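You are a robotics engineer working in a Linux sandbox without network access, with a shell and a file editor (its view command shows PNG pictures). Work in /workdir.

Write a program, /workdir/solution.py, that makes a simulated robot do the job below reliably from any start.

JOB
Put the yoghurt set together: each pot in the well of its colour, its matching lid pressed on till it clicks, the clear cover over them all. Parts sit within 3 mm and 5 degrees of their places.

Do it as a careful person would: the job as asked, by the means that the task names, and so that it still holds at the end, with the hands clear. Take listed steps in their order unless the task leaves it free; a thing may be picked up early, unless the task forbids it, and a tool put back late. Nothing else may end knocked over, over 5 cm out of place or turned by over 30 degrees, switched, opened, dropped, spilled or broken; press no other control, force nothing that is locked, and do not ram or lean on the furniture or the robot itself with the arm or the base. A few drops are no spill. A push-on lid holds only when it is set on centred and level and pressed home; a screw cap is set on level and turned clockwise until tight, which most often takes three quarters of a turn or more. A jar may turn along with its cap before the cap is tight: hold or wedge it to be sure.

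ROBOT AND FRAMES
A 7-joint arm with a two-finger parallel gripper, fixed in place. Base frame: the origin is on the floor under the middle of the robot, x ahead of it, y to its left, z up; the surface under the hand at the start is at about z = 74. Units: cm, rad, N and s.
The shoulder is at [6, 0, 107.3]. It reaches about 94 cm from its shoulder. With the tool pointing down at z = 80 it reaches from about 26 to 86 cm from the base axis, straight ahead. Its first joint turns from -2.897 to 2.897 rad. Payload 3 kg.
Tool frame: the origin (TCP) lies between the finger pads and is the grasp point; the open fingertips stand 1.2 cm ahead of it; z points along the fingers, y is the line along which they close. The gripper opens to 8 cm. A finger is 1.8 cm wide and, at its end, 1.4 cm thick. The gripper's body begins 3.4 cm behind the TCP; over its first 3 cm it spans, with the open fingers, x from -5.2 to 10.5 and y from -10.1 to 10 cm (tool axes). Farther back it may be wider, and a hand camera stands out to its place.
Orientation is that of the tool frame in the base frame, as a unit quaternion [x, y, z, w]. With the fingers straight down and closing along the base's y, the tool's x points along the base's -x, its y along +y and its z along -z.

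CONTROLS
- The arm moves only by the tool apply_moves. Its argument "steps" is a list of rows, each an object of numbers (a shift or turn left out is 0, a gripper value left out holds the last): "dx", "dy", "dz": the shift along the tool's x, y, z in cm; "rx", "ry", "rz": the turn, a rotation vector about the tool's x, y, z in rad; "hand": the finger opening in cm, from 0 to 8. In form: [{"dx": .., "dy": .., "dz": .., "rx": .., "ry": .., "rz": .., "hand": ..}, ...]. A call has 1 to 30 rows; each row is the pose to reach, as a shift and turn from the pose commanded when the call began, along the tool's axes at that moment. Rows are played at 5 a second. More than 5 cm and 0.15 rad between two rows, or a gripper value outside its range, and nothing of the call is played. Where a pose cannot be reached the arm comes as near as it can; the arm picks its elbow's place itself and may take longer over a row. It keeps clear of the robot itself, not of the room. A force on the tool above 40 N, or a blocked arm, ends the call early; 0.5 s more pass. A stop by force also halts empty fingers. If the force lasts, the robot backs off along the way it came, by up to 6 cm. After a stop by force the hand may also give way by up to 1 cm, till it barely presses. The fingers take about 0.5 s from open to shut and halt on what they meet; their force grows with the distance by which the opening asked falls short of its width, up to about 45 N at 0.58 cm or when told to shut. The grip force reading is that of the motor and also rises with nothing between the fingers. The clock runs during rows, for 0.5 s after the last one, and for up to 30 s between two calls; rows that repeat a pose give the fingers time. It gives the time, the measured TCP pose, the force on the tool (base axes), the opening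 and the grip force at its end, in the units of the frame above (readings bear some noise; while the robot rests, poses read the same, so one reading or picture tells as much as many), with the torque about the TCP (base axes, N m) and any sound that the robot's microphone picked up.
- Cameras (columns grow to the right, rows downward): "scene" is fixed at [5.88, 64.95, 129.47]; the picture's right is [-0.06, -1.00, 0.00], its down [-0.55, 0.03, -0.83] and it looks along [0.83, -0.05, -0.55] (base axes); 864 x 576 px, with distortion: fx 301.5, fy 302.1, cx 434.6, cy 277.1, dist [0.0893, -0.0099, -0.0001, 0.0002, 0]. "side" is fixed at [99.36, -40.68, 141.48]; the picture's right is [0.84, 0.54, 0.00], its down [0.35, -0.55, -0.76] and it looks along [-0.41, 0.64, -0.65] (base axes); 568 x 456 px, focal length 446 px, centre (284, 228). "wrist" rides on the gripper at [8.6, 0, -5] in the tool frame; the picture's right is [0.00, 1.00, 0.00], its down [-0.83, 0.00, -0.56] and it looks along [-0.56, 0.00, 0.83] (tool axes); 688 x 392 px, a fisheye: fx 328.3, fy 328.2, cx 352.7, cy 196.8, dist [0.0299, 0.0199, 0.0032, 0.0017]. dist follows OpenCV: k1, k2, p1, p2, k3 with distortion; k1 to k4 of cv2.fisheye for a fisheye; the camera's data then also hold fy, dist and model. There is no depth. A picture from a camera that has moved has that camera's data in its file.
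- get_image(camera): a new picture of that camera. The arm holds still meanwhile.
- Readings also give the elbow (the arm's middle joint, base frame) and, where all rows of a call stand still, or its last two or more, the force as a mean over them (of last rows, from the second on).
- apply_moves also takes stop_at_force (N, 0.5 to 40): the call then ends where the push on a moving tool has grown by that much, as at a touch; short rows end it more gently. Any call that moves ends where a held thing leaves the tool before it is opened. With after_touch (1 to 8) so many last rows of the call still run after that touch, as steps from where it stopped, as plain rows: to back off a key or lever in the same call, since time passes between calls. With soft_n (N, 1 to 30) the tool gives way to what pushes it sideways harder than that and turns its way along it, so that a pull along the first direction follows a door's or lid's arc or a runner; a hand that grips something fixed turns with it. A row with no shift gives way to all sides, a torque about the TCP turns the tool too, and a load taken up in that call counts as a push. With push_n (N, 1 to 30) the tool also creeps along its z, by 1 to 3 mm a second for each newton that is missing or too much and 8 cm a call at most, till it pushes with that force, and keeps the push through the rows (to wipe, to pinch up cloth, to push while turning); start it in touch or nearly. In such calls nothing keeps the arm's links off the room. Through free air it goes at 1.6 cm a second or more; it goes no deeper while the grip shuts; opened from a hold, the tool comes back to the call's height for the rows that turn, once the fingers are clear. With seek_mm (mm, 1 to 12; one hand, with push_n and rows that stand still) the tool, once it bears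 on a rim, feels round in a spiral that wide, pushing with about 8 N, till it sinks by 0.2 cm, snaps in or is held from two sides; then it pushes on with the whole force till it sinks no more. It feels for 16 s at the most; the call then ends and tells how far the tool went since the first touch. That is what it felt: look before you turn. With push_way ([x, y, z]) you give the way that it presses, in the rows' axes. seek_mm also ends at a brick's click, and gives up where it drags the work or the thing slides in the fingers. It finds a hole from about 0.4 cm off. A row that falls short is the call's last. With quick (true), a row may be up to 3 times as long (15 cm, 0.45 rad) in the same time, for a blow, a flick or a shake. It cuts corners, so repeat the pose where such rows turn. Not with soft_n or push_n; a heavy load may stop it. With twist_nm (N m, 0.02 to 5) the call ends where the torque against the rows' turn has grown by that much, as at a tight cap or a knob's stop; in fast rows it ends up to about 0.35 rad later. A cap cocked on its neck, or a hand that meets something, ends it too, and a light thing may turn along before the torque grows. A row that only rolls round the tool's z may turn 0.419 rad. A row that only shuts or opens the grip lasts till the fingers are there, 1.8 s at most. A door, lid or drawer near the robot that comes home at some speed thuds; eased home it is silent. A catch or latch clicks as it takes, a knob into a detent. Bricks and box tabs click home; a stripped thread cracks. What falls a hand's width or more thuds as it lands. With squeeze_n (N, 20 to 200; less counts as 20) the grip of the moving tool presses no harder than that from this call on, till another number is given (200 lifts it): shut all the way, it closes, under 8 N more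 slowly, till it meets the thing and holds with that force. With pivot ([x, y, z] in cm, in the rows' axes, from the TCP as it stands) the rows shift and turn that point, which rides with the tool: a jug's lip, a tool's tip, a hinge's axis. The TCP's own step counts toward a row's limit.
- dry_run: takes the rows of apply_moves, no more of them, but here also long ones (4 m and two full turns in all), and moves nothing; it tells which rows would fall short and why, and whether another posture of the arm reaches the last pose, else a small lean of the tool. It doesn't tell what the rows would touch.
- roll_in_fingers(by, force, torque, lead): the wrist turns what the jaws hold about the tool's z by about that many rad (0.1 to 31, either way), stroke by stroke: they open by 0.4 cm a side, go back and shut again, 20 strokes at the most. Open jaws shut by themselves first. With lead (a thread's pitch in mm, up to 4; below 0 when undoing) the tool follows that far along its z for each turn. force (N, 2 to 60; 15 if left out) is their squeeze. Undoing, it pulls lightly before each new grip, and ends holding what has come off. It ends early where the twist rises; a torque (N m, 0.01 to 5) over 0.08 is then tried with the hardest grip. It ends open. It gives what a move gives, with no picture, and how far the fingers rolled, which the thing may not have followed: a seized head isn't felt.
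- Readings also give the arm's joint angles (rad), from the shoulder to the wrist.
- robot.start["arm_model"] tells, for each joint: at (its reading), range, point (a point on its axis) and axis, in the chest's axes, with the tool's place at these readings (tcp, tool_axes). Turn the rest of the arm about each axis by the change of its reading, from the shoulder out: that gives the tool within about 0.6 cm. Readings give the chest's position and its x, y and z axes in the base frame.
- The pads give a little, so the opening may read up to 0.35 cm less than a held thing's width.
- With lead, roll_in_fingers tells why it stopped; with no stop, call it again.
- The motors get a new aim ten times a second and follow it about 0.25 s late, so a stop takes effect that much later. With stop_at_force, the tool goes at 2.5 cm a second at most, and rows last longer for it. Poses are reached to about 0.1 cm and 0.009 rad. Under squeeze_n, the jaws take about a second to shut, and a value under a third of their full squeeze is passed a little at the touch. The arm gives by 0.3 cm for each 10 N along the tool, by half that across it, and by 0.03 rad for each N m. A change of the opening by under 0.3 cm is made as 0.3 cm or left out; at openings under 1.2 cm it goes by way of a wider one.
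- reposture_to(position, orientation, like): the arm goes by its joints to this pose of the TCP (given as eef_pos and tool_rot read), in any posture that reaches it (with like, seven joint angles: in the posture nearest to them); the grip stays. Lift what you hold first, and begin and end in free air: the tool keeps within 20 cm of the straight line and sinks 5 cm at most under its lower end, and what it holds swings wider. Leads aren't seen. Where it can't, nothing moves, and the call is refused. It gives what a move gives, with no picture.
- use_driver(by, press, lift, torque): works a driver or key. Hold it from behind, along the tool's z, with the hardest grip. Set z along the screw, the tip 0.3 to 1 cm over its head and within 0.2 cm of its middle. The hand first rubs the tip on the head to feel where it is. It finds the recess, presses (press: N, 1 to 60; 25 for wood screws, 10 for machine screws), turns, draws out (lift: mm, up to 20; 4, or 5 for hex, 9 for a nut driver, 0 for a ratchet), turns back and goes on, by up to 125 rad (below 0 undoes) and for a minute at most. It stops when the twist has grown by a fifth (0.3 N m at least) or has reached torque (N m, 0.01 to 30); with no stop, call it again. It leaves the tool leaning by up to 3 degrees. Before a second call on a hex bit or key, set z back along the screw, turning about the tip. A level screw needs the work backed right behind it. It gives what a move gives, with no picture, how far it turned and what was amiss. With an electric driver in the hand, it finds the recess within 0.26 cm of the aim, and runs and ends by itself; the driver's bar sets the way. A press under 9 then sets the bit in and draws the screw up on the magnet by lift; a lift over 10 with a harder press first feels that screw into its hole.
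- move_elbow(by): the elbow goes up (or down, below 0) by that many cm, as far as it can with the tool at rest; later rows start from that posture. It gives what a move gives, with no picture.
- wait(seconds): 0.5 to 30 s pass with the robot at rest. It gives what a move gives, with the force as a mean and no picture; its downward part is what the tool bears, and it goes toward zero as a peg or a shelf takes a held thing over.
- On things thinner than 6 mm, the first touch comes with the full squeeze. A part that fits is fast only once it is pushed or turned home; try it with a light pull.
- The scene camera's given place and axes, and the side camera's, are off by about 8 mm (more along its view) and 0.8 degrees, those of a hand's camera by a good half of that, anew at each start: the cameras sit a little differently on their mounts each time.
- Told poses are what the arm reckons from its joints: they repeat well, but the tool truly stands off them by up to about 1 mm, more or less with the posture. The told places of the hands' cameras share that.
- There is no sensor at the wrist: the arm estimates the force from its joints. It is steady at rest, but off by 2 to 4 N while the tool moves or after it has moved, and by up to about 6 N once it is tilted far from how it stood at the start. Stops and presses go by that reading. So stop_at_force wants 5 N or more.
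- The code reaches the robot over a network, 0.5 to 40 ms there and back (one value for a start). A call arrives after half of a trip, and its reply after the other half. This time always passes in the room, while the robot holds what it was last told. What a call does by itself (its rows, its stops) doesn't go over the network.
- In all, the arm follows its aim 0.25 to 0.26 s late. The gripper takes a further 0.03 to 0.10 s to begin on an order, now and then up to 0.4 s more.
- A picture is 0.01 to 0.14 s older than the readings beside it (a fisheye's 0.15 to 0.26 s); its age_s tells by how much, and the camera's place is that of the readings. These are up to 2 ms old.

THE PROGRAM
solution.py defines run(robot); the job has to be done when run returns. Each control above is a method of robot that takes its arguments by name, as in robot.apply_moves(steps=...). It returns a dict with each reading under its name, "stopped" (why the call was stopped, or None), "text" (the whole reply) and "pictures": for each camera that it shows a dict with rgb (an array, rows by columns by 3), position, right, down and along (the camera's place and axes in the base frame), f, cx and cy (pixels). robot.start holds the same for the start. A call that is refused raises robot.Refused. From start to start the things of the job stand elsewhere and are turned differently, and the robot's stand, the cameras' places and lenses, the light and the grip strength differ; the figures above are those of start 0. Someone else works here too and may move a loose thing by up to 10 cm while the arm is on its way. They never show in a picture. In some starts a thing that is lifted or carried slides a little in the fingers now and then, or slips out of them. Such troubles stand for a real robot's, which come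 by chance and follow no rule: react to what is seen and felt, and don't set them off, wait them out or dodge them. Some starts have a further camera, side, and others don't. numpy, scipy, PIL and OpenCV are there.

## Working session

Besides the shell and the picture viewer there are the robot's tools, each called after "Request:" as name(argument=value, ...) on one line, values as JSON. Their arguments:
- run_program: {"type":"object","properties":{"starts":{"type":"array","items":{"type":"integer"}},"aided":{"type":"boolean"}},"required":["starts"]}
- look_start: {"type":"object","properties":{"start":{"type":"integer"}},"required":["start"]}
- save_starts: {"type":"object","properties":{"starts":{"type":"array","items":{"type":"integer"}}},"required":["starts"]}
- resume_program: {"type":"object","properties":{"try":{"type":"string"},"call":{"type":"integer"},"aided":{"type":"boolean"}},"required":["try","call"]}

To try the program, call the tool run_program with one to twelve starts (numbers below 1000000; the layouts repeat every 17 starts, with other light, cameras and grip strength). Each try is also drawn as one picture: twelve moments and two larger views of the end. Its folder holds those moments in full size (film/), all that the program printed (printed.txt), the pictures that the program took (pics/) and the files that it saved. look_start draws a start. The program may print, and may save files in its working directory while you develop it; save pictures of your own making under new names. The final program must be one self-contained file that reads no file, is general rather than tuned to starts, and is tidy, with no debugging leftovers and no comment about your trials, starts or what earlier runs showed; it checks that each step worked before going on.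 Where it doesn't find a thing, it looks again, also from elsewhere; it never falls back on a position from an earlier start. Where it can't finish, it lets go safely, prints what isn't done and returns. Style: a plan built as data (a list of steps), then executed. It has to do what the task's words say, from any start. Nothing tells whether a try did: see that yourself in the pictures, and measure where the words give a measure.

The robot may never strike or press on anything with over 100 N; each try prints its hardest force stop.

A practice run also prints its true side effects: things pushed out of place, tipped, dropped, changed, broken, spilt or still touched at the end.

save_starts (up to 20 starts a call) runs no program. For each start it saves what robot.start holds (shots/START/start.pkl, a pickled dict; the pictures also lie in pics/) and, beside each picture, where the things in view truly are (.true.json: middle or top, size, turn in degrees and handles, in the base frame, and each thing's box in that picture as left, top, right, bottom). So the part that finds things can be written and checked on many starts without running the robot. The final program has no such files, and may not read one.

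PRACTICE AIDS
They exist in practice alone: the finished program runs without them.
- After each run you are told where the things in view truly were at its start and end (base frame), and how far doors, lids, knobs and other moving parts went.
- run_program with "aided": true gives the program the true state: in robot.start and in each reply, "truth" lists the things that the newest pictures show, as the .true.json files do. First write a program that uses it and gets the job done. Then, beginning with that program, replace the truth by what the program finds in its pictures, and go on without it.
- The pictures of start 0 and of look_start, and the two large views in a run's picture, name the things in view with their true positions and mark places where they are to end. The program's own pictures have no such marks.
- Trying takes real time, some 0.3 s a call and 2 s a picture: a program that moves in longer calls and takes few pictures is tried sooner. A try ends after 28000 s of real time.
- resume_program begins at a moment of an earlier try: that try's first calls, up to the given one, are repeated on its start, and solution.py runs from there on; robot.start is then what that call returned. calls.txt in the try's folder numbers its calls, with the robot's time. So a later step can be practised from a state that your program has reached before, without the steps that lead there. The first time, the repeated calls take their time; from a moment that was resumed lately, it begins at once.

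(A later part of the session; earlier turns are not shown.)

```bash
cd /workdir && cat src/a_head.py && cat src/b_vision.py
```

```text
"""Puts the yoghurt set together: pots into their wells, lids onto the pots, the cover over all.

Everything is found with the wrist camera, which is first calibrated on the maker's coloured rings.
Units are cm, rad and N. A thing's place is the middle of its top (for the cover: of its knob's top).
"""
import copy
import itertools
from collections import Counter, namedtuple
from dataclasses import dataclass, field

import cv2
import numpy as np
from scipy import ndimage
from scipy.optimize import least_squares, linear_sum_assignment
from scipy.spatial import ConvexHull
from scipy.spatial.transform import Rotation

UP = np.array([0.0, 0.0, 1.0])

# ---------------------------------------------------------------- the set

COLOURS = ("red", "orange", "yellow", "green", "blue", "purple")
HUES = dict(red=3, orange=25, yellow=49, green=118, teal=180, blue=220, purple=275)  # degrees

TABLE_GUESS = 74.0
MAKER_RADIUS, MAKER_HEIGHT = 11.8, 5.5
WELL_CIRCLE, RING_RADII = 7.2, (2.8, 3.25)
LEAFLET_WIDTH, LEAFLET_DEPTH, LEAFLET_HEIGHT, LEAFLET_LEAN = 42.0, 19.3, 26.5, 0.47


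@dataclass(frozen=True, eq=False)
class Kind:
    """The measures of a kind of thing. Depths are taken down from its top."""
    name: str
    height: float
    solids: tuple  # upright cylinders: radius, upper depth, lower depth
    heart: float  # the depth of the middle of its coloured part
    width: float  # between the fingers
    depth: float  # of the TCP
    room: float  # the greatest depth for the fingertips
    seat: float  # how far its top stands over the maker's deck in the end
    lean: float  # the most that the hand may lean as it seats it
    hover: float  # its height over the seat while it is lined up
    sure: float  # the share of its outline that a picture has to show


POT = Kind("pot", 7.0, ((2.5, 0.0, 7.0),), heart=4.1, width=5.0, depth=1.0, room=4.5,
           seat=4.8, lean=0.35, hover=8.8, sure=0.55)
LID = Kind("lid", 1.5, ((2.8, 0.0, 1.5),), heart=0.7, width=5.6, depth=0.0, room=1.2,
           seat=5.2, lean=0.35, hover=5.6, sure=0.66)
COVER = Kind("cover", 9.8, ((1.8, 0.0, 2.3), (11.4, 2.3, 9.8)), heart=0.8, width=3.6, depth=0.5, room=2.0,
             seat=8.8, lean=0.85, hover=8.0, sure=0.42)

Pose = namedtuple("Pose", "at axes", defaults=(np.eye(3),))


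def turned(vector):
    return Rotation.from_rotvec(vector).as_matrix()


def heading(angle):
    angle = np.asarray(angle, float)
    return np.stack([np.cos(angle), np.sin(angle), np.zeros_like(angle)], -1)


def circle(count):
    return heading(np.arange(count) * 2 * np.pi / count)


def apart(a, b):
    """The level distance between points."""
    return np.linalg.norm((np.asarray(a) - b)[..., :2], axis=-1)


def unit(vector):
    return vector / np.maximum(np.linalg.norm(vector, axis=-1, keepdims=True), 1e-9)


def angle_about(axis, start, end):
    return np.arctan2((np.cross(start, end) * axis).sum(-1), (start * end).sum(-1))


def near_angle(angle, about):
    """The angle, give or take whole turns, that is nearest to another."""
    return about + (angle - about + np.pi) % (2 * np.pi) - np.pi


def carried(frame, pose):
    """A pose that is given in a frame, in the room."""
    return Pose(frame.at + frame.axes @ pose.at, frame.axes @ pose.axes)


def seen_from(frame, pose):
    """A pose that is given in the room, in a frame."""
    return Pose((pose.at - frame.at) @ frame.axes, frame.axes.T @ pose.axes)


def tilted(tilt, way):
    """The axes of a thing whose top is tipped by an angle toward a heading."""
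    return turned(tilt * heading(way + np.pi / 2))


def tilt_of(pose):
    return np.arccos(np.clip(pose.axes[2, 2], -1, 1))


def is_level(pose):
    """Whether a thing stands about upright or about upside down."""
    return np.sin(tilt_of(pose)) < 0.2


def well_offset(index):
    return WELL_CIRCLE * heading(index * np.pi / 3)


def hull_points(kind, pose, count=24):
    """Points round the upper and lower edges of a thing's solids."""
    rings = [radius * circle(count) - depth * UP for radius, *depths in kind.solids for depth in depths]
    return pose.at + np.concatenate(rings) @ pose.axes.T


def settled(kind, pose, table):
    """The pose of rest on the table that a measured pose stands for, or that pose if there is none."""
    tilt = tilt_of(pose)
    rest = np.pi / 2 * round(2 * tilt / np.pi)
    axes = tilted(rest, np.arctan2(pose.axes[1, 2], pose.axes[0, 2]))
    flat = Pose(pose.at + kind.height / 2 * (axes - pose.axes)[:, 2], axes)
    drop = hull_points(kind, flat)[:, 2].min() - table
    return Pose(flat.at - drop * UP, axes) if abs(tilt - rest) < 0.2 and abs(drop) < 0.7 else pose


def finger_boxes(opening):
    """The fingers as boxes (x, y and z ranges) in the tool frame."""
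    half = opening / 2
    return [box for side in (1, -1) for box in (
        ((-1.0, 1.0), (side * half, side * (half + 1.45)), (-0.9, 1.2)),
        ((-1.1, 1.1), (side * (half + 0.3), side * (half + 2.6)), (-3.4, -0.9)))]


def box_points(box, spacing=np.inf):
    """Points on the faces of a box; its corners alone if no spacing is given."""
    lines = [np.linspace(a, b, 2 + int(abs(b - a) / spacing)) for a, b in box]
    grid = np.stack(np.meshgrid(*lines, indexing="ij"), -1)
    shell = np.ones(grid.shape[:3], bool)
    shell[1:-1, 1:-1, 1:-1] = False
    return grid[shell]


# ---------------------------------------------------------------- pictures

@dataclass
class Lens:
    """What is learnt about the wrist camera: its shift and turn on the mount, and its colour cast."""
    mount: np.ndarray = field(default_factory=lambda: np.zeros(6))
    gain: np.ndarray = field(default_factory=lambda: np.ones(3, np.float32))


class View:
    """A fisheye picture from the wrist, with the tool's pose and a mask of what is hidden."""

    def __init__(self, picture, lens, tool):
        self.lens, self.tool = lens, tool
        self.rgb = cv2.GaussianBlur(np.asarray(picture["rgb"], np.float32), (0, 0), 0.6)
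        axes = np.array([picture["right"], picture["down"], picture["along"]]).T
        self.told = Pose(np.array(picture["position"], float), Rotation.from_matrix(axes).as_matrix())
        self.focal = np.array([picture["f"], picture.get("fy", picture["f"])])
        self.middle = np.array([picture["cx"], picture["cy"]])
        self.distortion = np.r_[1.0, picture["dist"][:4]][::-1]
        self.clear = np.zeros(self.rgb.shape[:2], np.uint8)
        self.clear[2:-2, 2:-2] = 1

    def copy(self):
        view = copy.copy(self)
        view.clear = self.clear.copy()
        return view

    def camera(self, mount=None):
        mount = self.lens.mount if mount is None else mount
        return Pose(self.told.at + self.told.axes @ mount[:3], self.told.axes @ turned(mount[3:]))

    def project(self, points, mount=None):
        camera = self.camera(mount)
        ray = (points - camera.at) @ camera.axes
        across = np.maximum(np.hypot(ray[..., 0], ray[..., 1]), 1e-9)
        angle = np.minimum(np.arctan2(across, ray[..., 2]), 1.45)
        scale = angle * np.polyval(self.distortion, angle * angle) / across
        return ray[..., :2] * scale[..., None] * self.focal + self.middle

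    def hide(self, points):
        """Masks the convex body that these points span."""
        outline = cv2.convexHull(np.clip(self.project(points), -3000, 3000).round().astype(np.int32))
        cv2.fillConvexPoly(self.clear, outline, 0)
        cv2.polylines(self.clear, [outline], True, 0, 3)

    def hide_fingers(self, opening):
        for box in finger_boxes(opening):
            self.hide(self.tool.at + box_points(box) @ self.tool.axes.T)

    def shows(self, points):
        """The share of these points that can be seen."""
        return self.read(self.project(points)[None])[1].mean()

    def read(self, pixels):
        """The colours at an array (rows, columns, 2) of pixels, and which of them can be seen."""
        pixels = np.clip(pixels, -10, 3000).astype(np.float32)
        rgb = cv2.remap(self.rgb, pixels, None, cv2.INTER_LINEAR) * self.lens.gain
        return rgb, cv2.remap(self.clear, pixels, None, cv2.INTER_NEAREST) > 0


def colours_at(views, points):
    """The colours that the views show at these points, as one list."""
    readings = [view.read(view.project(points)[None]) for view in views]
    return np.concatenate([rgb[seen] for rgb, seen in readings])


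def chroma(rgb):
    """Hue and saturation as a complex number."""
    red, green, blue = np.moveaxis(rgb, -1, 0)
    peak = np.maximum(np.maximum(red, green), blue) + 12
    return (red - (green + blue) / 2 + 0.866j * (green - blue)) / peak


def shade(rgb, channel):
    """How white, how strongly coloured, or how like a named colour something is; about 0 to 1."""
    if channel == "white":
        return np.log(np.minimum(np.minimum(rgb[..., 0], rgb[..., 1]), rgb[..., 2]) + 25) / 2
    if channel == "coloured":
        return np.abs(chroma(rgb))
    along = chroma(rgb) * np.complex64(np.exp(-1j * np.radians(HUES[channel])))
    return along.real - np.abs(along.imag)


# ---------------------------------------------------------------- fitting outlines

# A circle on a thing; with a length, the two outlines of the wall that goes down from it.
# side: it shows where the wall at it faces the camera (1), faces away (-1), or all round (0).
# The channel falls (sign 1) or rises (sign -1) across it, outward or down the wall, or does either (sign 0).
# eyes: the heights, over the thing's top, from which it shows.
Edge = namedtuple("Edge", "channel middle radius sign side eyes length", defaults=((-np.inf, np.inf), 0.0))
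Trace = namedtuple("Trace", "view points pixels normals tried")
Fit = namedtuple("Fit", "pose share count mount")  # share and count: of outline points that are met


def edges_of(kind, colour):
    above, below = (lambda z: (z, np.inf)), (lambda z: (-np.inf, z))
    if kind is POT:  # the mouth, the rim, the collar's lower edge, the wall and the foot
        return [Edge("white", 0 * UP, 2.14, -1, 0, above(1.5)), Edge("white", -0.1 * UP, 2.44, 0, -1, above(1.5)),
                Edge("white", 0 * UP, 2.45, -1, 1, below(1.5)), Edge("coloured", -1.22 * UP, 2.47, -1, 1),
                Edge("white", -0.3 * UP, 2.49, 0, 0, length=6.4), Edge(colour, -6.73 * UP, 2.49, 1, 1, above(1.5)),
                Edge(colour, -6.92 * UP, 2.45, 1, 1, (-8, 1.5)), Edge(colour, -6.9 * UP, 2.4, 1, -1, below(-8))]
    if kind is LID:  # the top, the wall and the lower edge
        return [Edge(colour, -0.07 * UP, 2.76, 1, -1, above(0)), Edge(colour, -0.07 * UP, 2.78, -1, 1, below(0)),
                Edge(colour, -0.2 * UP, 2.8, 1, 0, length=1.3), Edge(colour, -1.5 * UP, 2.8, 1, 1, above(-1.5)),
                Edge(colour, -1.5 * UP, 2.8, 1, -1, below(-1.5))]
    return [Edge("teal", -0.12 * UP, 1.78, 1, 0),  # the knob's head, the shoulder and the band at the foot
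            Edge("coloured", -2.8 * UP, 10.88, -1, -1),
            Edge("teal", -9.2 * UP, 10.94, -1, -1), Edge("teal", -9.25 * UP, 11.4, 1, -1)]


def ring_edges(channels):
    return [Edge(channel, well_offset(index), radius, sign, 0)
            for index, channel in enumerate(channels) for radius, sign in zip(RING_RADII, (-1, 1))]


def edge_points(edge, eye, scale):
    """Points of an edge that an eye sees, with the ways along and outward; all in the thing's frame."""
    shown, eye = edge.eyes[0] < eye[2] <= edge.eyes[1], eye - edge.middle
    if edge.length:
        off = np.hypot(*eye[:2])
        depths = np.linspace(0, edge.length, int(edge.length * scale / 4 * max(1 - edge.radius / off, 0)
                                                 * off / np.linalg.norm(eye)))
        sides = np.arctan2(eye[1], eye[0]) + np.arccos(min(edge.radius / off, 1)) * np.array([-1, 1])
        outward = np.repeat(heading(sides), len(depths), 0)
        return edge.middle + edge.radius * outward - np.tile(depths, 2)[:, None] * UP, UP + 0 * outward, outward
    outward = circle(int(np.clip(1.6 * edge.radius * scale, 32, 160)))
    outward = outward[shown & (edge.side * (outward @ eye - edge.radius) >= 0)]
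    return edge.middle + edge.radius * outward, np.cross(UP, outward), 0 * outward - UP if edge.side > 0 else outward


def trace(view, edge, pose, reach, mount):
    """Looks for the edge in the picture, within reach of where the pose puts it."""
    eye = (view.camera(mount).at - pose.at) @ pose.axes
    scale = view.focal[0] / np.linalg.norm(eye - edge.middle)  # pixels per cm
    points, along, outward = edge_points(edge, eye, scale)
    if not len(points):
        return Trace(view, points, np.zeros((0, 2)), np.zeros((0, 2)), 0)
    pixels, ahead, outside = view.project(
        pose.at + np.array([points, points + 0.02 * along, points + 0.02 * outward]) @ pose.axes.T, mount)
    normals = (ahead - pixels)[:, ::-1] * [1, -1]
    normals *= np.sign(((outside - pixels) * normals).sum(1, keepdims=True))
    normals /= np.maximum(np.linalg.norm(normals, axis=1, keepdims=True), 1e-9)
    span = max(2.0, reach * scale)
    offsets = 0.5 * np.arange(-int(2 * span) - 4, int(2 * span) + 5)
    rgb, seen = view.read(pixels[:, None] + normals[:, None] * offsets[:, None])
    seen = seen[:, :-8] & seen[:, 8:]
    level = shade(rgb, edge.channel)
    fall = edge.sign * (level[:, :-8] - level[:, 8:]) if edge.sign else 0.1
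    slope = np.linalg.norm(ndimage.gaussian_filter1d(rgb, 1.5, axis=1, order=1), axis=2)
    before, peak, after = slope[:, 3:-5], slope[:, 4:-4], slope[:, 5:-3]
    merit = np.sqrt(peak) * (fall + 0.01) * np.exp(-0.5 * (offsets[4:-4] / span) ** 2)
    merit *= seen & (peak > before) & (peak >= after) & (peak > 1.3)
    best = np.arange(len(merit)), np.argmax(merit, axis=1)
    shift = 0.25 * (after - before) / np.maximum(2 * peak - before - after, 1e-6)
    pixels = pixels + normals * (offsets[4:-4] + shift)[best][:, None]
    tried = seen[:, seen.shape[1] // 2]
    found = tried & (merit[best] > 0)
    return Trace(view, points[found], pixels[found], normals[found], tried.sum())


def fit(edges, pose, views, free=(0, 1), axes=np.eye(3), reaches=(0.7, 0.3, 0.15)):
    """Moves a pose till its edges lie on those in the pictures.

    free lists what may change: 0 to 2 shift along the axes, 3 to 5 turn about them, 6 to 11 the mount.
    """
    mount, free = views[0].lens.mount, list(free)

    def moved(values):
        change = np.zeros(12)
        change[free] = values
        return (Pose(pose.at + axes @ change[:3], turned(axes @ change[3:6]) @ pose.axes),
                mount + change[6:])

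    def misses(values):
        now, now_mount = moved(values)
        return np.concatenate([
            ((t.view.project(now.at + t.points @ now.axes.T, now_mount) - t.pixels) * t.normals).sum(1)
            for t in traces])

    for reach in reaches:
        traces = []
        for view in views:
            _, points, pixels, normals, tried = zip(*(trace(view, e, pose, reach, mount) for e in edges))
            traces.append(Trace(view, *map(np.concatenate, (points, pixels, normals)), sum(tried)))
        tried = sum(t.tried for t in traces)
        traces = [t for t in traces if len(t.points)]
        if sum(len(t.points) for t in traces) < 10:
            return Fit(pose, 0.0, 0, mount)
        result = least_squares(misses, np.zeros(len(free)), loss="cauchy", f_scale=0.3 + 2 * reach,
                               x_scale="jac", max_nfev=25, xtol=1e-4, ftol=1e-4)
        pose, mount = moved(result.x)
    count = int((np.abs(result.fun) < 1.2).sum())
    return Fit(pose, count / tried, count, mount)


def fit_near(kind, colour, pose, views):
    """Fits a thing that has been shifted or turned a little from a pose, keeping its height and tilt."""
    best = Fit(pose, 0.0, 0, None)
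    for offset in (0 * UP, *circle(6)):
        trial = fit(edges_of(kind, colour), Pose(pose.at + offset, pose.axes), views,
                    (0, 1) if is_level(pose) else (0, 1, 5))
        best = max(best, trial, key=lambda result: result.share)
        if best.share > kind.sure + 0.12:
            break
    return best


# ---------------------------------------------------------------- searching

class Plan:
    """Maps, as seen from above, of a square piece of a level plane."""

    def __init__(self, middle, half, cell=0.3):
        self.cell = cell
        steps = np.arange(-half, half, cell)
        self.points = np.stack(np.meshgrid(middle[0] + steps, middle[1] + steps, middle[2], indexing="ij"),
                               -1)[:, :, 0]

    def photo(self, view):
        """The picture laid onto the plane, and where it shows the plane steeply enough."""
        rgb, seen = view.read(view.project(self.points))
        camera = view.camera().at
        return rgb, seen & (apart(self.points, camera) < 1.7 * (camera[2] - self.points[..., 2]))

    def shifted(self, image, offset):
        """At each cell, the value that lies this far from it."""
        move = np.float32([[1, 0, -offset[1] / self.cell], [0, 1, -offset[0] / self.cell]])
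        return cv2.warpAffine(np.float32(image), move, image.shape[1::-1], borderMode=cv2.BORDER_REPLICATE)

    def contrast(self, image, seen, radius, other):
        """How far a circle outshines a second one (in colour: differs from it), in its weaker directions."""
        image = np.where(seen[..., None], np.atleast_3d(image), np.nan)
        gaps = np.array([self.shifted(image, radius * way) - self.shifted(image, other * way) for way in circle(12)])
        gaps = np.linalg.norm(gaps, axis=-1) if gaps.ndim == 4 else gaps
        return np.sort(np.fmax(gaps, 0), axis=0)[:8].mean(0)

    def peaks(self, maps, count):
        """The best cells, going by the two best maps at each."""
        score = ndimage.gaussian_filter(np.sort(maps, axis=0)[-2:].mean(0), 1.0)
        tops = (score == ndimage.maximum_filter(score, int(4 / self.cell))) & (score > 0.01)
        return [tuple(cell) for cell in np.argwhere(tops)[np.argsort(-score[tops])[:count]]]


def find_maker(views, middle, half):
    """The maker's pose, roughly: the best six coloured rings on a hexagon in any one picture."""
    plan, best, pose = Plan(middle, half), 0.03, None
    for view in views:
        rgb, seen = plan.photo(view)
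        image = np.where(seen, shade(rgb, "coloured"), 0)
        rings = sum(np.clip(plan.shifted(image, np.mean(RING_RADII) * way) - plan.shifted(image, 3.8 * way),
                            -0.1, 0.3) for way in circle(16)) / 16
        for angle in np.radians(np.arange(0, 60, 3)):
            wells = [plan.shifted(rings, WELL_CIRCLE * heading(angle + i * np.pi / 3)) for i in range(6)]
            score = (np.mean(wells, 0) + np.min(wells, 0)) / 2
            if score.max() > best:
                best, pose = score.max(), Pose(plan.points[score == score.max()][0], turned(angle * UP))
    return pose


def align_mount(views, maker):
    """The maker's pose and the camera's mount, roughly, that bring its places in all the views together."""
    def misses(values):
        wells = maker.at + values[:3] + well_offset(np.arange(6)) @ (turned(values[3] * UP) @ maker.axes).T
        gaps = [view.project(wells, values[4:]) - pixels for view, pixels in sightings]
        return np.r_[np.ravel(gaps), values[4:] / [1, 1, 1, 0.015, 0.015, 0.015]]

    sightings = []
    for view in views:
        pose = find_maker([view], maker.at, 15)
        if pose is not None and apart(pose.at, maker.at) < 4:
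            turn = near_angle(6 * angle_about(UP, maker.axes[:, 0], pose.axes[:, 0]), 0) / 6
            sightings.append((view, view.project(pose.at + well_offset(np.arange(6)) @ (turned(turn * UP) @ maker.axes).T)))
    values = least_squares(misses, np.r_[np.zeros(4), views[0].lens.mount], loss="cauchy", f_scale=3, x_scale="jac").x
    return Pose(maker.at + values[:3], turned(values[3] * UP) @ maker.axes), values[4:]


def ring_colours(views, maker):
    """The colours of the six rings in their order, each colour being used once."""
    likeness = []
    for index in range(6):
        ring = well_offset(index) + np.mean(RING_RADII) * circle(36)
        rgb = colours_at(views, maker.at + ring @ maker.axes.T)
        likeness.append([np.maximum(shade(rgb, colour), 0).sum() for colour in COLOURS])
    return [COLOURS[i] for i in linear_sum_assignment(np.array(likeness), maximize=True)[1]]


def paint_of(kind, pose, views):
    """The chroma of a thing's coloured parts, the strongest samples counting most; 0 if none shows."""
    samples = [np.zeros((0, 3))]
    for view in views:
        eye = (view.camera().at - pose.at) @ pose.axes
        points = [] if kind is POT else [1.2 * circle(6)]
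        if np.hypot(*eye[:2]) > 0.3 * eye[2] and kind is not COVER:
            wall = kind.width / 2 * heading(np.arctan2(eye[1], eye[0]) + np.linspace(-0.7, 0.7, 5))
            points += [wall - depth * UP for depth in ((2.2, 3.0, 3.8) if kind is POT else (0.7,))]
        if points:
            samples.append(colours_at([view], pose.at + np.concatenate(points) @ pose.axes.T))
    paints = chroma(np.concatenate(samples))
    return (paints * np.abs(paints) ** 2).sum() / ((np.abs(paints) ** 2).sum() + 1e-6)


def hue_gap(paint, colour):
    return abs(np.degrees(np.angle(paint * np.exp(-1j * np.radians(HUES[colour])))))


def passes_for(paint, colour, rivals=COLOURS):
    return hue_gap(paint, colour) < min([34, *(hue_gap(paint, rival) for rival in rivals)]) + 6


def right_way_round(pose, views):
    """A lid's pose, or the upturned one that has the same outline. Its top is evenly shaded, its hollow isn't."""
    def unevenness(face):
        levels = [np.log(colours_at([view], face.at + points @ face.axes.T).max(1) + 10) for view in views
                  if unit(view.camera().at - face.at) @ face.axes[:, 2] > 0.4]
        return min((np.std(level - (points + UP) @ np.linalg.pinv(points + UP) @ level)
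                    for level in levels if len(level) == len(points)), default=0.055)

    points = np.concatenate([radius * circle(int(8 * radius) + 4) for radius in np.linspace(0.4, 2.0, 5)])
    return min(pose, Pose(pose.at - LID.height * pose.axes[:, 2], pose.axes * [1, -1, -1]), key=unevenness)


def find_things(kind, views, middle, half, possible):
    """Searches the possible places of a square, at middle's height, for upright things; gives (paint, Fit)."""
    plan, maps = Plan(middle, half), []
    for rgb, seen in map(plan.photo, views):
        if kind is POT:
            maps.append(plan.contrast(shade(rgb, "white"), seen, 2.3, 1.6))
        elif kind is LID:
            maps.append(plan.contrast(np.log(rgb + 25), seen, 2.2, 3.3) * np.minimum(shade(rgb, "coloured"), 0.4))
        else:
            maps.append(plan.contrast(np.maximum(shade(rgb, "teal"), 0), seen, 1.1, 3.2))
    found = []
    for cell in plan.peaks(np.array(maps) * possible(plan.points), 3 if kind is COVER else 16):
        pose = Pose(plan.points[cell])
        paint = paint_of(kind, pose, views)
        colour = min(("teal",) if kind is COVER else COLOURS, key=lambda name: hue_gap(paint, name))
        if abs(paint) > 0.15 and hue_gap(paint, colour) < 36:
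            clearest = [views[i] for i in np.argsort([-score[cell] for score in maps])[:2]]
            found.append((paint, fit_near(kind, colour, pose, clearest)))
    return found


def find_fallen(kind, colour, views, middle, half, possible):
    """Searches the space over a square of the table for a thing that may lie any way up; gives the best Fit."""
    def blur(image, width):
        return cv2.GaussianBlur(image, (0, 0), width / plans[0].cell)

    plans, scores = [Plan(middle + height * UP, half, 0.5) for height in np.arange(0.8, 21, 1.2)], []
    for plan in plans:
        likes = [np.where(seen, shade(rgb, colour).clip(0, 0.7), np.nan) for rgb, seen in map(plan.photo, views)]
        likes = np.nan_to_num([like - np.median(np.nan_to_num(like)) for like in likes]).astype(np.float32)
        scores.append(np.sort([blur(like, 1.3) - 0.6 * blur(like, 4) for like in likes], 0)[-2] * possible(plan.points))
    scores = np.array(scores)
    tops = (scores == ndimage.maximum_filter(scores, (7, 9, 9))) & (scores > 0.04)
    tilts = [(0, 0), (np.pi, 0)] + [(tilt, way) for tilt, count in ((np.pi / 2, 12), (0.7, 6))
                                    for way in np.arange(count) * 2 * np.pi / count]
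    best = Fit(None, 0.0, 0, None)
    for level, *cell in np.argwhere(tops)[np.argsort(-scores[tops])[:4]]:
        blob = plans[level].points[tuple(cell)]
        near = sorted(views, key=lambda view: (-view.shows(blob + 4 * circle(8)), apart(view.camera().at, blob)))[:2]
        for tilt, way in tilts:
            axes = tilted(tilt, way)
            trial = fit(edges_of(kind, colour), Pose(blob + kind.heart * axes[:, 2], axes), near, range(5), axes,
                        (1.2, 0.6, 0.3, 0.15))
            heart = (trial.pose.at - kind.heart * trial.pose.axes[:, 2])[None]
            if (trial.count > 40 and trial.share > best.share and possible(heart).all()
                    and passes_for(chroma(colours_at(near, heart)).sum(), colour)):
                best = trial
        note("fallen", colour, blob, scores[level][tuple(cell)], best.share, best.count, best.pose and best.pose.at)
        if best.share > kind.sure + 0.15:
            break
    return best


def map_table(views, middle):
    """A plan round the maker's foot, and how much like the table next to the maker each cell has looked."""
    plan = Plan(middle, 70, 0.4)
    paints = chroma(colours_at(views, middle + np.concatenate([radius * circle(40) for radius in (15, 18)])))
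    wood = np.median(paints.real) + 1j * np.median(paints.imag)
    likes = [np.where(seen, chroma(rgb) / wood, 0) for rgb, seen in map(plan.photo, views)]
    return plan, np.float32(np.clip(np.max([like.real - 2 * np.abs(like.imag) for like in likes], 0) / 0.6, 0, 1))


def find_leaflet(plan, table, bearing):
    """The middle of the leaflet's lower edge, x pointing back from it: the notch that it makes in the table."""
    best, pose = 1.15, None
    steps = plan.cell * np.arange(-int(25 / plan.cell), int(25 / plan.cell) + 1)
    x, y = np.meshgrid(steps, steps, indexing="ij")
    for angle in bearing + np.radians(np.arange(-60, 61, 1.5)):
        back = x * np.cos(angle) + y * np.sin(angle)
        beside = np.abs(y * np.cos(angle) - x * np.sin(angle)) - LEAFLET_WIDTH / 2
        front, flanks = (beside < 0) & (np.abs(back) < 2), (np.abs(beside) < 2) & (back > 0) & (back < 5)
        strips = ((front & (back < 0), 1), (front & (back > 0), -1),
                  (flanks & (beside > 0), 1), (flanks & (beside < 0), -1))
        score = cv2.filter2D(table, -1, np.float32(sum(sign * strip / strip.sum() for strip, sign in strips)))
        if score.max() > best:
            best, pose = score.max(), Pose(plan.points[score == score.max()][0], turned(angle * UP))
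    return pose
```

```bash
cd /workdir && cat src/c_arm.py && cat src/d_plan.py
```

```text
# ---------------------------------------------------------------- the arm

# A stance is (radius, bearing, height, twist, lean) of the TCP about the shoulder's upright axis.
# Twist 0 has the camera on the robot's side of the hand. The lean turns the hand about the line
# along which the fingers close, and raises the camera's side.
RADIUS, BEARING, HEIGHT, TWIST, LEAN = range(5)
UPPER_ARM, FOREARM, FOREARM_BEND, WRIST_OFFSET, WRIST_TO_TCP = 32.66, 39.28, 0.21, 8.8, 20.7
TWISTS = np.arange(-17, 34) * np.pi / 31
HAND_BOXES = (((-2.3, 2.3), (-10.3, 10.3), (-6.0, -3.4)), ((-3.2, 3.2), (-10.3, 10.3), (-10.5, -6.0)),
              ((-5.6, 0.0), (-1.7, 1.7), (-8.2, -4.2)), ((7.3, 11.0), (-1.6, 1.6), (-8.5, -4.4)),
              ((0.0, 8.0), (-0.8, 0.8), (-10.0, -6.5)), ((-4.6, 4.6), (-9.0, 4.6), (-15.0, -10.5)))
HAND_BODY = np.concatenate([box_points(box, 2.2) for box in HAND_BOXES])

# spare: roughly how far, in cm, it lies inside the arm's limits; links: balls of LINK_RADIUS that hold
# the wrist and forearm; joints: the angles of the first joint and of the last three
Posture = namedtuple("Posture", "spare links joints")
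LINK_RADIUS = 5.6


def hand_points(opening):
    return np.concatenate([HAND_BODY] + [box_points(box, 1.1) for box in finger_boxes(opening)])


def raised(stance, by):
    return stance + by * np.eye(5)[HEIGHT]


class Arm:
    """Moves the hand from stance to stance and keeps the newest readings."""

    def __init__(self, robot):
        self.robot, self.reading = robot, robot.start
        self.shoulder = np.add(robot.start["chest position"], robot.start["arm_model"]["point"][0])
        self.ranges = robot.start["arm_model"]["range"]
        self.opening, self.heard = 8.0, ""

    def tool(self):
        return Pose(np.array(self.reading["eef_pos"], float),
                    Rotation.from_quat(self.reading["tool_rot"]).as_matrix())

    def width(self):
        return self.reading["grip_width"]

    def stance_at(self, point, twist=0.0, lean=0.0):
        x, y, z = np.moveaxis(np.asarray(point, float), -1, 0)
        x, y = x - self.shoulder[0], y - self.shoulder[1]
        return np.stack(np.broadcast_arrays(np.hypot(x, y), np.arctan2(y, x), z, twist, lean), -1)

    def stance(self):
        at, axes = self.tool()
        stance = self.stance_at(at, 0.0, np.arctan2(axes[2, 0], -axes[2, 2]))
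        twist = np.arctan2(-axes[0, 1], axes[1, 1]) - stance[BEARING]
        stance[TWIST] = near_angle(twist, -self.reading["joint angles"][6])
        return stance

    def pose(self, stance):
        radius, bearing, height, twist, lean = (v[..., None] for v in np.moveaxis(stance, -1, 0))
        at = self.shoulder * [1, 1, 0] + radius * heading(bearing[..., 0]) + height * UP
        ahead = heading((bearing + twist)[..., 0])
        return Pose(at, np.stack([np.sin(lean) * UP - np.cos(lean) * ahead, np.cross(UP, ahead),
                                  -np.cos(lean) * UP - np.sin(lean) * ahead], -1))

    def holding(self, point, grip, twist, lean):
        """The stance that brings the point 'grip' of the tool frame to a point of the room."""
        stance = self.stance_at(point, twist, lean)
        for _ in range(4):
            stance = self.stance_at(point - (self.pose(stance).axes @ grip[..., None])[..., 0], twist, lean)
        return stance

    def posture(self, stance):
        """Estimates how the arm takes up a stance with its elbow up."""
        at, axes = self.pose(stance)
        along, closing = axes[..., 2], axes[..., 1]
        flange = at - WRIST_TO_TCP * along
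        hinge = unit(np.cross(along, np.cross(np.cross(UP, heading(stance[..., BEARING])), along)))
        for _ in range(6):
            wrist = flange + WRIST_OFFSET * np.cross(hinge, along)
            line = wrist - self.shoulder
            span, bearing = np.linalg.norm(line, axis=-1), np.arctan2(line[..., 1], line[..., 0])
            elbow = np.arccos(np.clip((FOREARM ** 2 + span ** 2 - UPPER_ARM ** 2) / (2 * FOREARM * span), -1, 1))
            slope = (np.arcsin(line[..., 2] / span) - elbow - FOREARM_BEND)[..., None]
            forearm, level = np.cos(slope) * heading(bearing) + np.sin(slope) * UP, np.cross(UP, heading(bearing))
            square = np.cross(forearm, along)
            hinge = unit(0.3 * hinge + square * np.sign((square * level).sum(-1, keepdims=True)))
        roll, bend = angle_about(forearm, level, hinge), angle_about(hinge, forearm, along)
        spin = near_angle(angle_about(along, hinge, closing), -stance[..., TWIST])
        lowest, highest = self.ranges[6]
        spare = np.min([UPPER_ARM + FOREARM - span, span - 22, 20 * (bend - self.ranges[5][0] - 0.15),
                        20 * np.maximum(0.8 - np.abs(roll), np.minimum(bend, 1.45 - np.abs(roll))),
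                        20 * (spin - lowest - 0.15), 20 * (highest - spin - 0.15)], 0)
        links = np.stack([flange - 3 * along, wrist, wrist + 7.5 * hinge, wrist - 12 * forearm + 4 * hinge,
                          wrist - 24 * forearm], -2)
        return Posture(spare, links, np.stack([bearing, roll, bend, spin], -1))

    def path(self, stances, stride):
        """The stances in between, no more than a stride and a small turn apart."""
        steps = []
        for start, end in zip(stances, stances[1:]):
            change = np.abs(end - start)
            length = np.linalg.norm([change[RADIUS], change[HEIGHT],
                                     change[BEARING] * max(start[RADIUS], end[RADIUS])])
            turn = np.hypot((end - start)[[BEARING, TWIST]].sum(), change[LEAN])
            if length + turn > 1e-3:
                count = int(max(length / stride, turn / 0.135)) + 1
                steps += [*np.linspace(start, end, count + 1)[1:], end]
        return np.array(steps or [stances[-1]])

    def go(self, *stances, stride=4.5, **options):
        """Passes through the stances; tells whether it got to the last without being stopped."""
        steps = self.path([self.stance(), *stances], stride)
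        steps = np.concatenate([steps, steps[-1:]])
        for part in np.array_split(steps, (len(steps) + 26) // 27):
            tool, poses = self.tool(), self.pose(part)
            rows = np.c_[(poses.at - tool.at) @ tool.axes, Rotation.from_matrix(tool.axes.T @ poses.axes).as_rotvec()]
            lead = int(max(np.linalg.norm(rows[0, :3]) / 4.9, np.linalg.norm(rows[0, 3:]) / 0.148))
            self.play([*np.linspace(0, rows[0], lead + 2)[1:], *rows[1:]], **options)
            if self.reading["stopped"] or np.linalg.norm(self.tool().at - poses.at[-1]) > 1.2:
                return False
        return True

    def lift_elbow(self):
        """Brings the elbow back up if it has swung aside, which would use up the first joint's range."""
        _, shoulder, swivel, *_ = self.reading["joint angles"]
        if abs(np.sin(shoulder) * np.sin(swivel)) > 0.17:
            self.reading = self.robot.move_elbow(by=20)

    def flipped(self):
        return abs(self.reading["joint angles"][2]) > 1.3

    def unflip(self, stance):
        """Goes by the joints to a stance in free air, with the shoulder the usual way round."""
        (at, axes), (bearing, *wrist) = self.pose(stance), self.posture(stance).joints.tolist()
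        self.reading = self.robot.reposture_to(position=at.tolist(), like=[bearing, 0.0, 0.0, 2.0, *wrist],
                                               orientation=Rotation.from_matrix(axes).as_quat().tolist())

    def set_fingers(self, opening):
        self.opening = opening
        self.play(np.zeros((3, 6)))

    def play(self, rows, **options):
        steps = [dict(zip(("dx", "dy", "dz", "rx", "ry", "rz", "hand"), map(float, (*row, self.opening))))
                 for row in rows]
        self.reading = self.robot.apply_moves(steps=steps, **options)
        self.heard += str(self.reading.get("heard") or "")

# ---------------------------------------------------------------- the scene and ways through it

@dataclass(eq=False)
class Thing:
    kind: Kind
    colour: str
    pose: Pose = None  # None while it is in the hand or lost
    last: Pose = None  # where it was when it was taken or lost
    home: bool = False

    def leave(self, pose):
        """Notes that it is no longer where it was."""
        self.pose, self.last, self.home = None, pose, False

    def columns(self):
        """Upright cylinders (middle of the top, radius) that hold it."""
        if tilt_of(self.pose) < 0.05:
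            return [(self.pose.at - top * UP, radius) for radius, top, _ in self.kind.solids]
        points = hull_points(self.kind, self.pose)
        top = np.r_[points[:, :2].mean(0), points[:, 2].max()]
        return [(top, apart(points, top).max())]

    def __str__(self):
        return "cover" if self.kind is COVER else f"{self.colour} {self.kind.name}"


@dataclass
class Scene:
    """What is known of the things on the table."""
    things: list
    table: float = TABLE_GUESS
    maker: Pose = None
    wells: list = None  # their colours
    leaflet: Pose = None
    ground: np.ndarray = None  # the half planes of a polygon that lies wholly on the table

    def of_kind(self, kind):
        return [thing for thing in self.things if thing.kind is kind]

    def loose(self):
        return [thing for thing in self.things if thing.pose is not None and not thing.home]

    def pot_for(self, lid):
        return next(pot for pot in self.of_kind(POT) if pot.colour == lid.colour)

    def seat(self, thing):
        """Where the thing's top belongs."""
        offset = 0 * UP if thing.kind is COVER else well_offset(self.wells.index(thing.colour))
        return self.maker.at + self.maker.axes @ offset + thing.kind.seat * UP

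    def unblocked(self, view, target=None):
        """The view with whatever stands before a point masked; with no point, all that stands on the maker."""
        view, eye = view.copy(), view.camera().at
        bodies = [(thing.pose.at, np.maximum(hull_points(thing.kind, thing.pose),
                                             [-np.inf, -np.inf, self.maker.at[2] if thing.home else -np.inf]))
                  for thing in self.things if thing.pose is not None and thing.kind is not COVER]
        if target is not None and target[2] < self.maker.at[2] + 3:
            bodies.append((self.maker.at, self.maker.at + MAKER_RADIUS * circle(24)))
        for middle, points in bodies:
            if target is None or apart(middle, eye) < apart(target, eye) - 1.5:
                view.hide(points)
        return view

    def is_free(self, points):
        """Whether each point lies over the table and outside the maker and the known things."""
        free = (points[..., 2] > self.table) & (self.leaflet_gap(points) > -1.5)
        free &= (apart(points, self.maker.at) > MAKER_RADIUS - 0.5) | (points[..., 2] > self.maker.at[2])
        for thing in self.things:
            if thing.pose is not None:
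                inner = (points - thing.pose.at) @ thing.pose.axes
                for radius, top, bottom in thing.kind.solids:
                    free &= (apart(inner, 0) > radius) | (inner[..., 2] > -top) | (inner[..., 2] < -bottom)
        return free

    def leaflet_gap(self, points):
        if self.leaflet is None:
            return np.full(points.shape[:-1], np.inf)
        back, across, up = np.moveaxis((points - self.leaflet.at) @ self.leaflet.axes, -1, 0)
        return np.max([up * np.sin(LEAFLET_LEAN) - back * np.cos(LEAFLET_LEAN), back - LEAFLET_DEPTH,
                       np.abs(across) - LEAFLET_WIDTH / 2, up - LEAFLET_HEIGHT], 0) - 0.8

    def gap(self, points, skip=()):
        """How far each point is from the nearest thing."""
        columns = [] if self.maker is None else [(self.maker.at, MAKER_RADIUS)]
        for thing in self.things:
            if thing.pose is not None and thing not in skip:
                columns += thing.columns()
        gap = self.leaflet_gap(points)
        x, y, z = np.moveaxis(np.float32(points), -1, 0)
        for top, radius in columns:
            a, b, c = np.float32(top)
            beside, above = np.hypot(x - a, y - b) - np.float32(radius), z - c
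            gap = np.minimum(gap, np.maximum(np.maximum(beside, above), 0.7 * (beside + above)))
        return gap


# grip: the thing's pose in the tool frame; merit: below 0 if the hand doesn't fit or reach
Grasp = namedtuple("Grasp", "stance grip merit")
# goal: the pose in which the thing is set down; worth: the merit less the cost of leaning
Transfer = namedtuple("Transfer", "start goal merit worth")
NO_TRANSFER = Transfer(Grasp(None, None, -np.inf), None, -np.inf, -np.inf)
TIGHT, TOO_TIGHT = 0.3, -0.3  # merits
APPROACH, FINGER_PLAY = 7.0, 1.4
LEANS = (-0.85, 1.7)
FLIP = (1.1, 7.0)


def upright_lean(grip):
    """The hand's lean at which a thing in this grip is upright."""
    return np.arctan2(grip.axes[0, 2], -grip.axes[2, 2])


def end_to_end(grip):
    return abs(grip.axes[1, 2]) > 0.7


def width_in(thing, grip):
    return thing.kind.height if end_to_end(grip) else thing.kind.width


def opening_for(thing, grip):
    return min(width_in(thing, grip) + FINGER_PLAY, 8.0)


def grip_on(thing, upright, short=0.0):
    """A grip across the thing, near the end that faces the hand; short: how far the TCP stops before its axis."""
    kind, flipped = thing.kind, np.cos(upright) < 0
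    depth = kind.depth + (0.8 if kind is POT and tilt_of(thing.pose) > 0.5 else 0.0)
    depth = min(depth, kind.room - 1.2 * abs(np.cos(upright)) - abs(np.sin(upright)))
    axes = turned([0, np.pi - upright, 0])
    return Pose(axes @ [-short, 0, kind.height - depth if flipped else depth], axes)


def grips_for(thing):
    """The grips that are worth trying on a thing as it is now, each with the least that it will cost."""
    if tilt_of(thing.pose) < 0.2:
        options = [(lean / 10, 0.0) for lean in range(-2, 11)] + [(lean, 0.6) for lean in (0.8, 0.9, 1.0)]
        return [(grip_on(thing, lean, short), 1.2 * abs(lean - usual_lean(thing)) + short) for lean, short in options]
    grips = [(grip_on(thing, lean * np.pi / 32), 0.0) for lean in range(-31, 33)]
    if thing.kind is POT and abs(tilt_of(thing.pose) - np.pi / 2) < 0.15:
        grips += [(Pose(np.array([0, side * POT.height / 2, 1.7]), turned([-side * np.pi / 2, 0, 0])), 0.5)
                  for side in (1, -1)]
    return grips


def usual_lean(thing):
    """The cover's knob is held with a lean, which lets the camera look down on the maker."""
    return 0.5 if thing.kind is COVER else 0.0


class Planner:
    """Chooses grasps and routes that keep the hand clear of things and within the arm's reach."""

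    def __init__(self, arm, scene):
        self.arm, self.scene = arm, scene

    def clearance(self, stances, hand, load=np.zeros((0, 3)), skip=()):
        """How far hand, load, wrist and forearm stay from things. The table's height is known the best."""
        scene, (at, axes), links = self.scene, self.arm.pose(stances), self.arm.posture(stances).links
        points = at[..., None, :] + np.concatenate([hand, load]) @ np.swapaxes(axes, -1, -2)
        return np.min([scene.gap(points, skip).min(-1), 6 * (points[..., :len(hand), 2].min(-1) - scene.table),
                       np.minimum(scene.gap(links, skip), links[..., 2] - scene.table).min(-1) - LINK_RADIUS], 0)

    def backed_off(self, stance, distance):
        at, axes = self.arm.pose(stance)
        return self.arm.stance_at(at - distance * axes[..., 2], stance[..., TWIST], stance[..., LEAN])

    def stances_round(self, pose, grip):
        """The stances in which the hand has this grip on a thing with this pose."""
        arm, tilt, upright = self.arm, tilt_of(pose), upright_lean(grip)
        if is_level(pose) and end_to_end(grip):
            return np.zeros((0, 5))
        if is_level(pose):
            return arm.holding(pose.at, grip.at, TWISTS, near_angle(upright + np.pi * round(tilt / np.pi), 0))
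        way = np.arctan2(pose.axes[1, 2], pose.axes[0, 2])
        if end_to_end(grip):
            turns = [(way - np.sign(grip.axes[1, 2]) * np.pi / 2, lean / 10) for lean in range(-6, 11, 2)]
        else:
            turns = [(way + np.pi, upright - tilt), (way, upright + tilt)]
        turns = np.c_[np.zeros((len(turns), 3)), turns]
        stances = arm.stance_at(pose.at - arm.pose(turns).axes @ grip.at, 0.0, near_angle(turns[:, LEAN], 0))
        stances[:, TWIST] = near_angle(turns[:, TWIST] - stances[:, BEARING], TWISTS.mean())
        return stances

    def stance_like(self, stance, pose, grip):
        """Of the stances round a thing, the one that is turned the most like a given stance."""
        stances = self.stances_round(pose, grip)
        return stances[np.argmin(np.abs(stances - stance)[:, [TWIST, LEAN]].sum(1))]

    def best_grasp(self, thing, poses, grip, skip=(), twist=None):
        """The best way to have the hand round the thing, in one of these poses, with this grip."""
        stances = np.concatenate([self.stances_round(pose, grip) for pose in poses])
        if not len(stances):
            return Grasp(None, grip, -np.inf)
        spare = self.arm.posture(np.array([stances, self.backed_off(stances, APPROACH),
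                                           raised(stances, 6), raised(stances, 11)])).spare.min(0)
        usable = (spare > 0.2) & (stances[:, LEAN] > LEANS[0]) & (stances[:, LEAN] < LEANS[1])
        clear = np.full(len(stances), -9.0)
        if usable.any():
            hand = hand_points(opening_for(thing, grip))
            backs = (0, APPROACH / 2, APPROACH) if np.abs(stances[usable, LEAN]).max() > 0.05 else (0,)
            clear[usable] = np.min([self.clearance(self.backed_off(stances[usable], back), hand, skip=(thing, *skip))
                                    for back in backs], 0)
        merit = np.minimum(clear, 1.4 + 0.1 * clear.clip(0, 4)) * (0.7 + 0.15 * spare.clip(0, 2))
        turn = np.abs(stances[:, TWIST] - (self.arm.stance()[TWIST] if twist is None else twist))
        cost = 0.06 * turn + 0.35 * np.abs(stances[:, BEARING] - stances[0, BEARING]) + 0.8 * np.abs(stances[:, LEAN])
        best = np.argmax(merit - cost)
        return Grasp(stances[best], grip, merit[best])

    def under(self, thing):
        """What the thing is set onto."""
        return (self.scene.pot_for(thing),) if thing.kind is LID else ()

    def transfer(self, thing, goals, most_lean=np.inf, skip=()):
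        """The best way to grasp the thing so that it can be set down in one of the goal poses."""
        best, skip = NO_TRANSFER, (*self.under(thing), *skip)
        for grip, least_cost in sorted(grips_for(thing), key=lambda option: option[1]):
            if not goals or abs(upright_lean(grip)) > most_lean or best.worth > 1.55 - least_cost:
                continue
            start = self.best_grasp(thing, [thing.pose], grip, skip)
            if start.merit > TOO_TIGHT:
                end = self.best_grasp(thing, goals, grip, skip, start.stance[TWIST])
                merit = min(start.merit, end.merit)
                if merit <= TOO_TIGHT:
                    continue
                cost = max(least_cost, *(1.2 * abs(grasp.stance[LEAN] - usual_lean(thing)) for grasp in (start, end)))
                worth = merit + 0.1 * max(start.merit, end.merit) - cost - 2 * (merit < TIGHT)
                if worth > best.worth:
                    best = Transfer(start, carried(self.arm.pose(end.stance), grip), merit, worth)
        return best

    def next_move(self, thing):
        """What to move next, and how, to get a thing to its seat: the thing itself or one that is in its way."""
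        best = self.own_move(thing)
        near = sorted((other for other in self.scene.loose() if other is not thing),
                      key=lambda other: apart(other.pose.at, thing.pose.at) - other.kind.solids[-1][0])
        for count in range(1, 5) if best.merit < TIGHT else ():
            if self.own_move(thing, near[:count]).merit > max(best.merit, 0) + TIGHT:
                for other in near[count - 1::-1]:
                    aside = self.parking(other, avoid=thing.pose.at)
                    if aside.merit > max(best.merit, 0):
                        return other, aside
        return thing, best

    def own_move(self, thing, skip=()):
        """The way to seat a thing, or to park it if that gives the hand a better hold."""
        direct = self.transfer(thing, [Pose(self.scene.seat(thing))], thing.kind.lean, skip)
        if direct.merit < 2 * TIGHT:
            parked = self.parking(thing, skip)
            if parked.merit > direct.start.merit + TIGHT:
                return parked
        return direct

    def parking(self, thing, skip=(), avoid=None):
        """The best way to stand the thing on a free spot of the table, or, if it has fallen, a step toward that."""
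        spots = self.free_spots(thing, avoid)
        best = self.transfer(thing, [Pose(spot + thing.kind.height * UP) for spot in spots], skip=skip)
        if best.merit < 2 * TIGHT and tilt_of(thing.pose) > 0.5 and thing.kind is not COVER:
            step = self.transfer(thing, self.halfway_poses(thing, spots), skip=skip)
            best = max(best, step, key=lambda transfer: transfer.merit)
        return best

    def halfway_poses(self, thing, spots):
        """Poses in which a pot is easy to stand up, or from which a lid tips over onto its right side."""
        tilt, height = (np.pi / 2, 2.5) if thing.kind is POT else FLIP if tilt_of(thing.pose) > 2.3 else (0.5, 2.6)
        turns = [tilted(tilt, way) for way in np.arange(12) * np.pi / 6]
        poses = [Pose(spot + height * UP + thing.kind.height / 2 * axes[:, 2], axes) for spot in spots for axes in turns]
        if thing.kind is LID:
            return poses
        grips = [grip_on(thing, upright) for upright in (-0.8, 1.1)]
        return [pose for pose in poses if max(self.best_grasp(thing, [pose], grip).merit for grip in grips) > 1.4]

    def free_spots(self, thing, avoid=None):
        """Places on the table, within reach, where the thing could be set down; the best first."""
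        scene, radius = self.scene, thing.kind.solids[-1][0]
        spots = Plan([*scene.maker.at[:2], scene.table], 60, 1.5).points.reshape(-1, 3)
        inside = -(spots[:, :2] @ scene.ground[:, :2].T + scene.ground[:, 2]).max(1)
        out = self.arm.stance_at(spots)[:, RADIUS]
        room = scene.gap(spots, (thing,)) - radius
        worth = np.minimum(room, 7) - 0.12 * apart(spots, (thing.pose or thing.last).at) - 0.5 * np.maximum(out - 75, 0)
        worth[(inside < radius - 0.5) | (room < 1.5) | (out < 36) | (out > (82 if thing.kind is COVER else 79))] = -np.inf
        if avoid is not None:
            worth[apart(spots, avoid) < radius + 16] = -np.inf
        chosen = []
        while len(chosen) < 8 and worth.max() > -np.inf:
            chosen.append(spots[np.argmax(worth)])
            worth[apart(spots, chosen[-1]) < 6] = -np.inf
        return chosen

    def route(self, start, end, load, floor):
        """Waypoints to the end: up to a clear height no less than floor, across, and down."""
        arm, hand, ends = self.arm, hand_points(self.arm.opening), np.array([start, end])
        wanted = np.clip(self.clearance(ends, hand, load).min() - 0.1, 0.8, 2.0)
        ease = min(0.1, arm.posture(ends).spare.min() - 0.3)
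        nearest = ends[:, RADIUS].min()
        hubs = [(radius, kept) for kept in (1, 0) for radius in (nearest, nearest - 7, nearest - 14, 64) if radius >= 30]
        best = -np.inf, None
        for rise in (0, 2, 4, 7, 11, 16, 22):
            for hub in (None, *hubs):
                way = ends[[0, 1] if hub is None else [0, 0, 1, 1]]
                way[:, HEIGHT] = np.maximum(way[:, HEIGHT], floor + rise)
                if hub is not None:
                    way[1:3, RADIUS], way[1:3, LEAN] = hub[0], hub[1] * way[1:3, LEAN]
                if arm.posture(arm.path([start, *way, end], 2.5)).spare.min() < ease:
                    continue
                margin = self.clearance(arm.path(way, 2.5), hand, load).min() - wanted
                if margin >= 0:
                    return [*way, end]
                best = max(best, (margin, [*way, end]), key=lambda entry: entry[0])
        return best[1] if best[0] > -wanted else None
```

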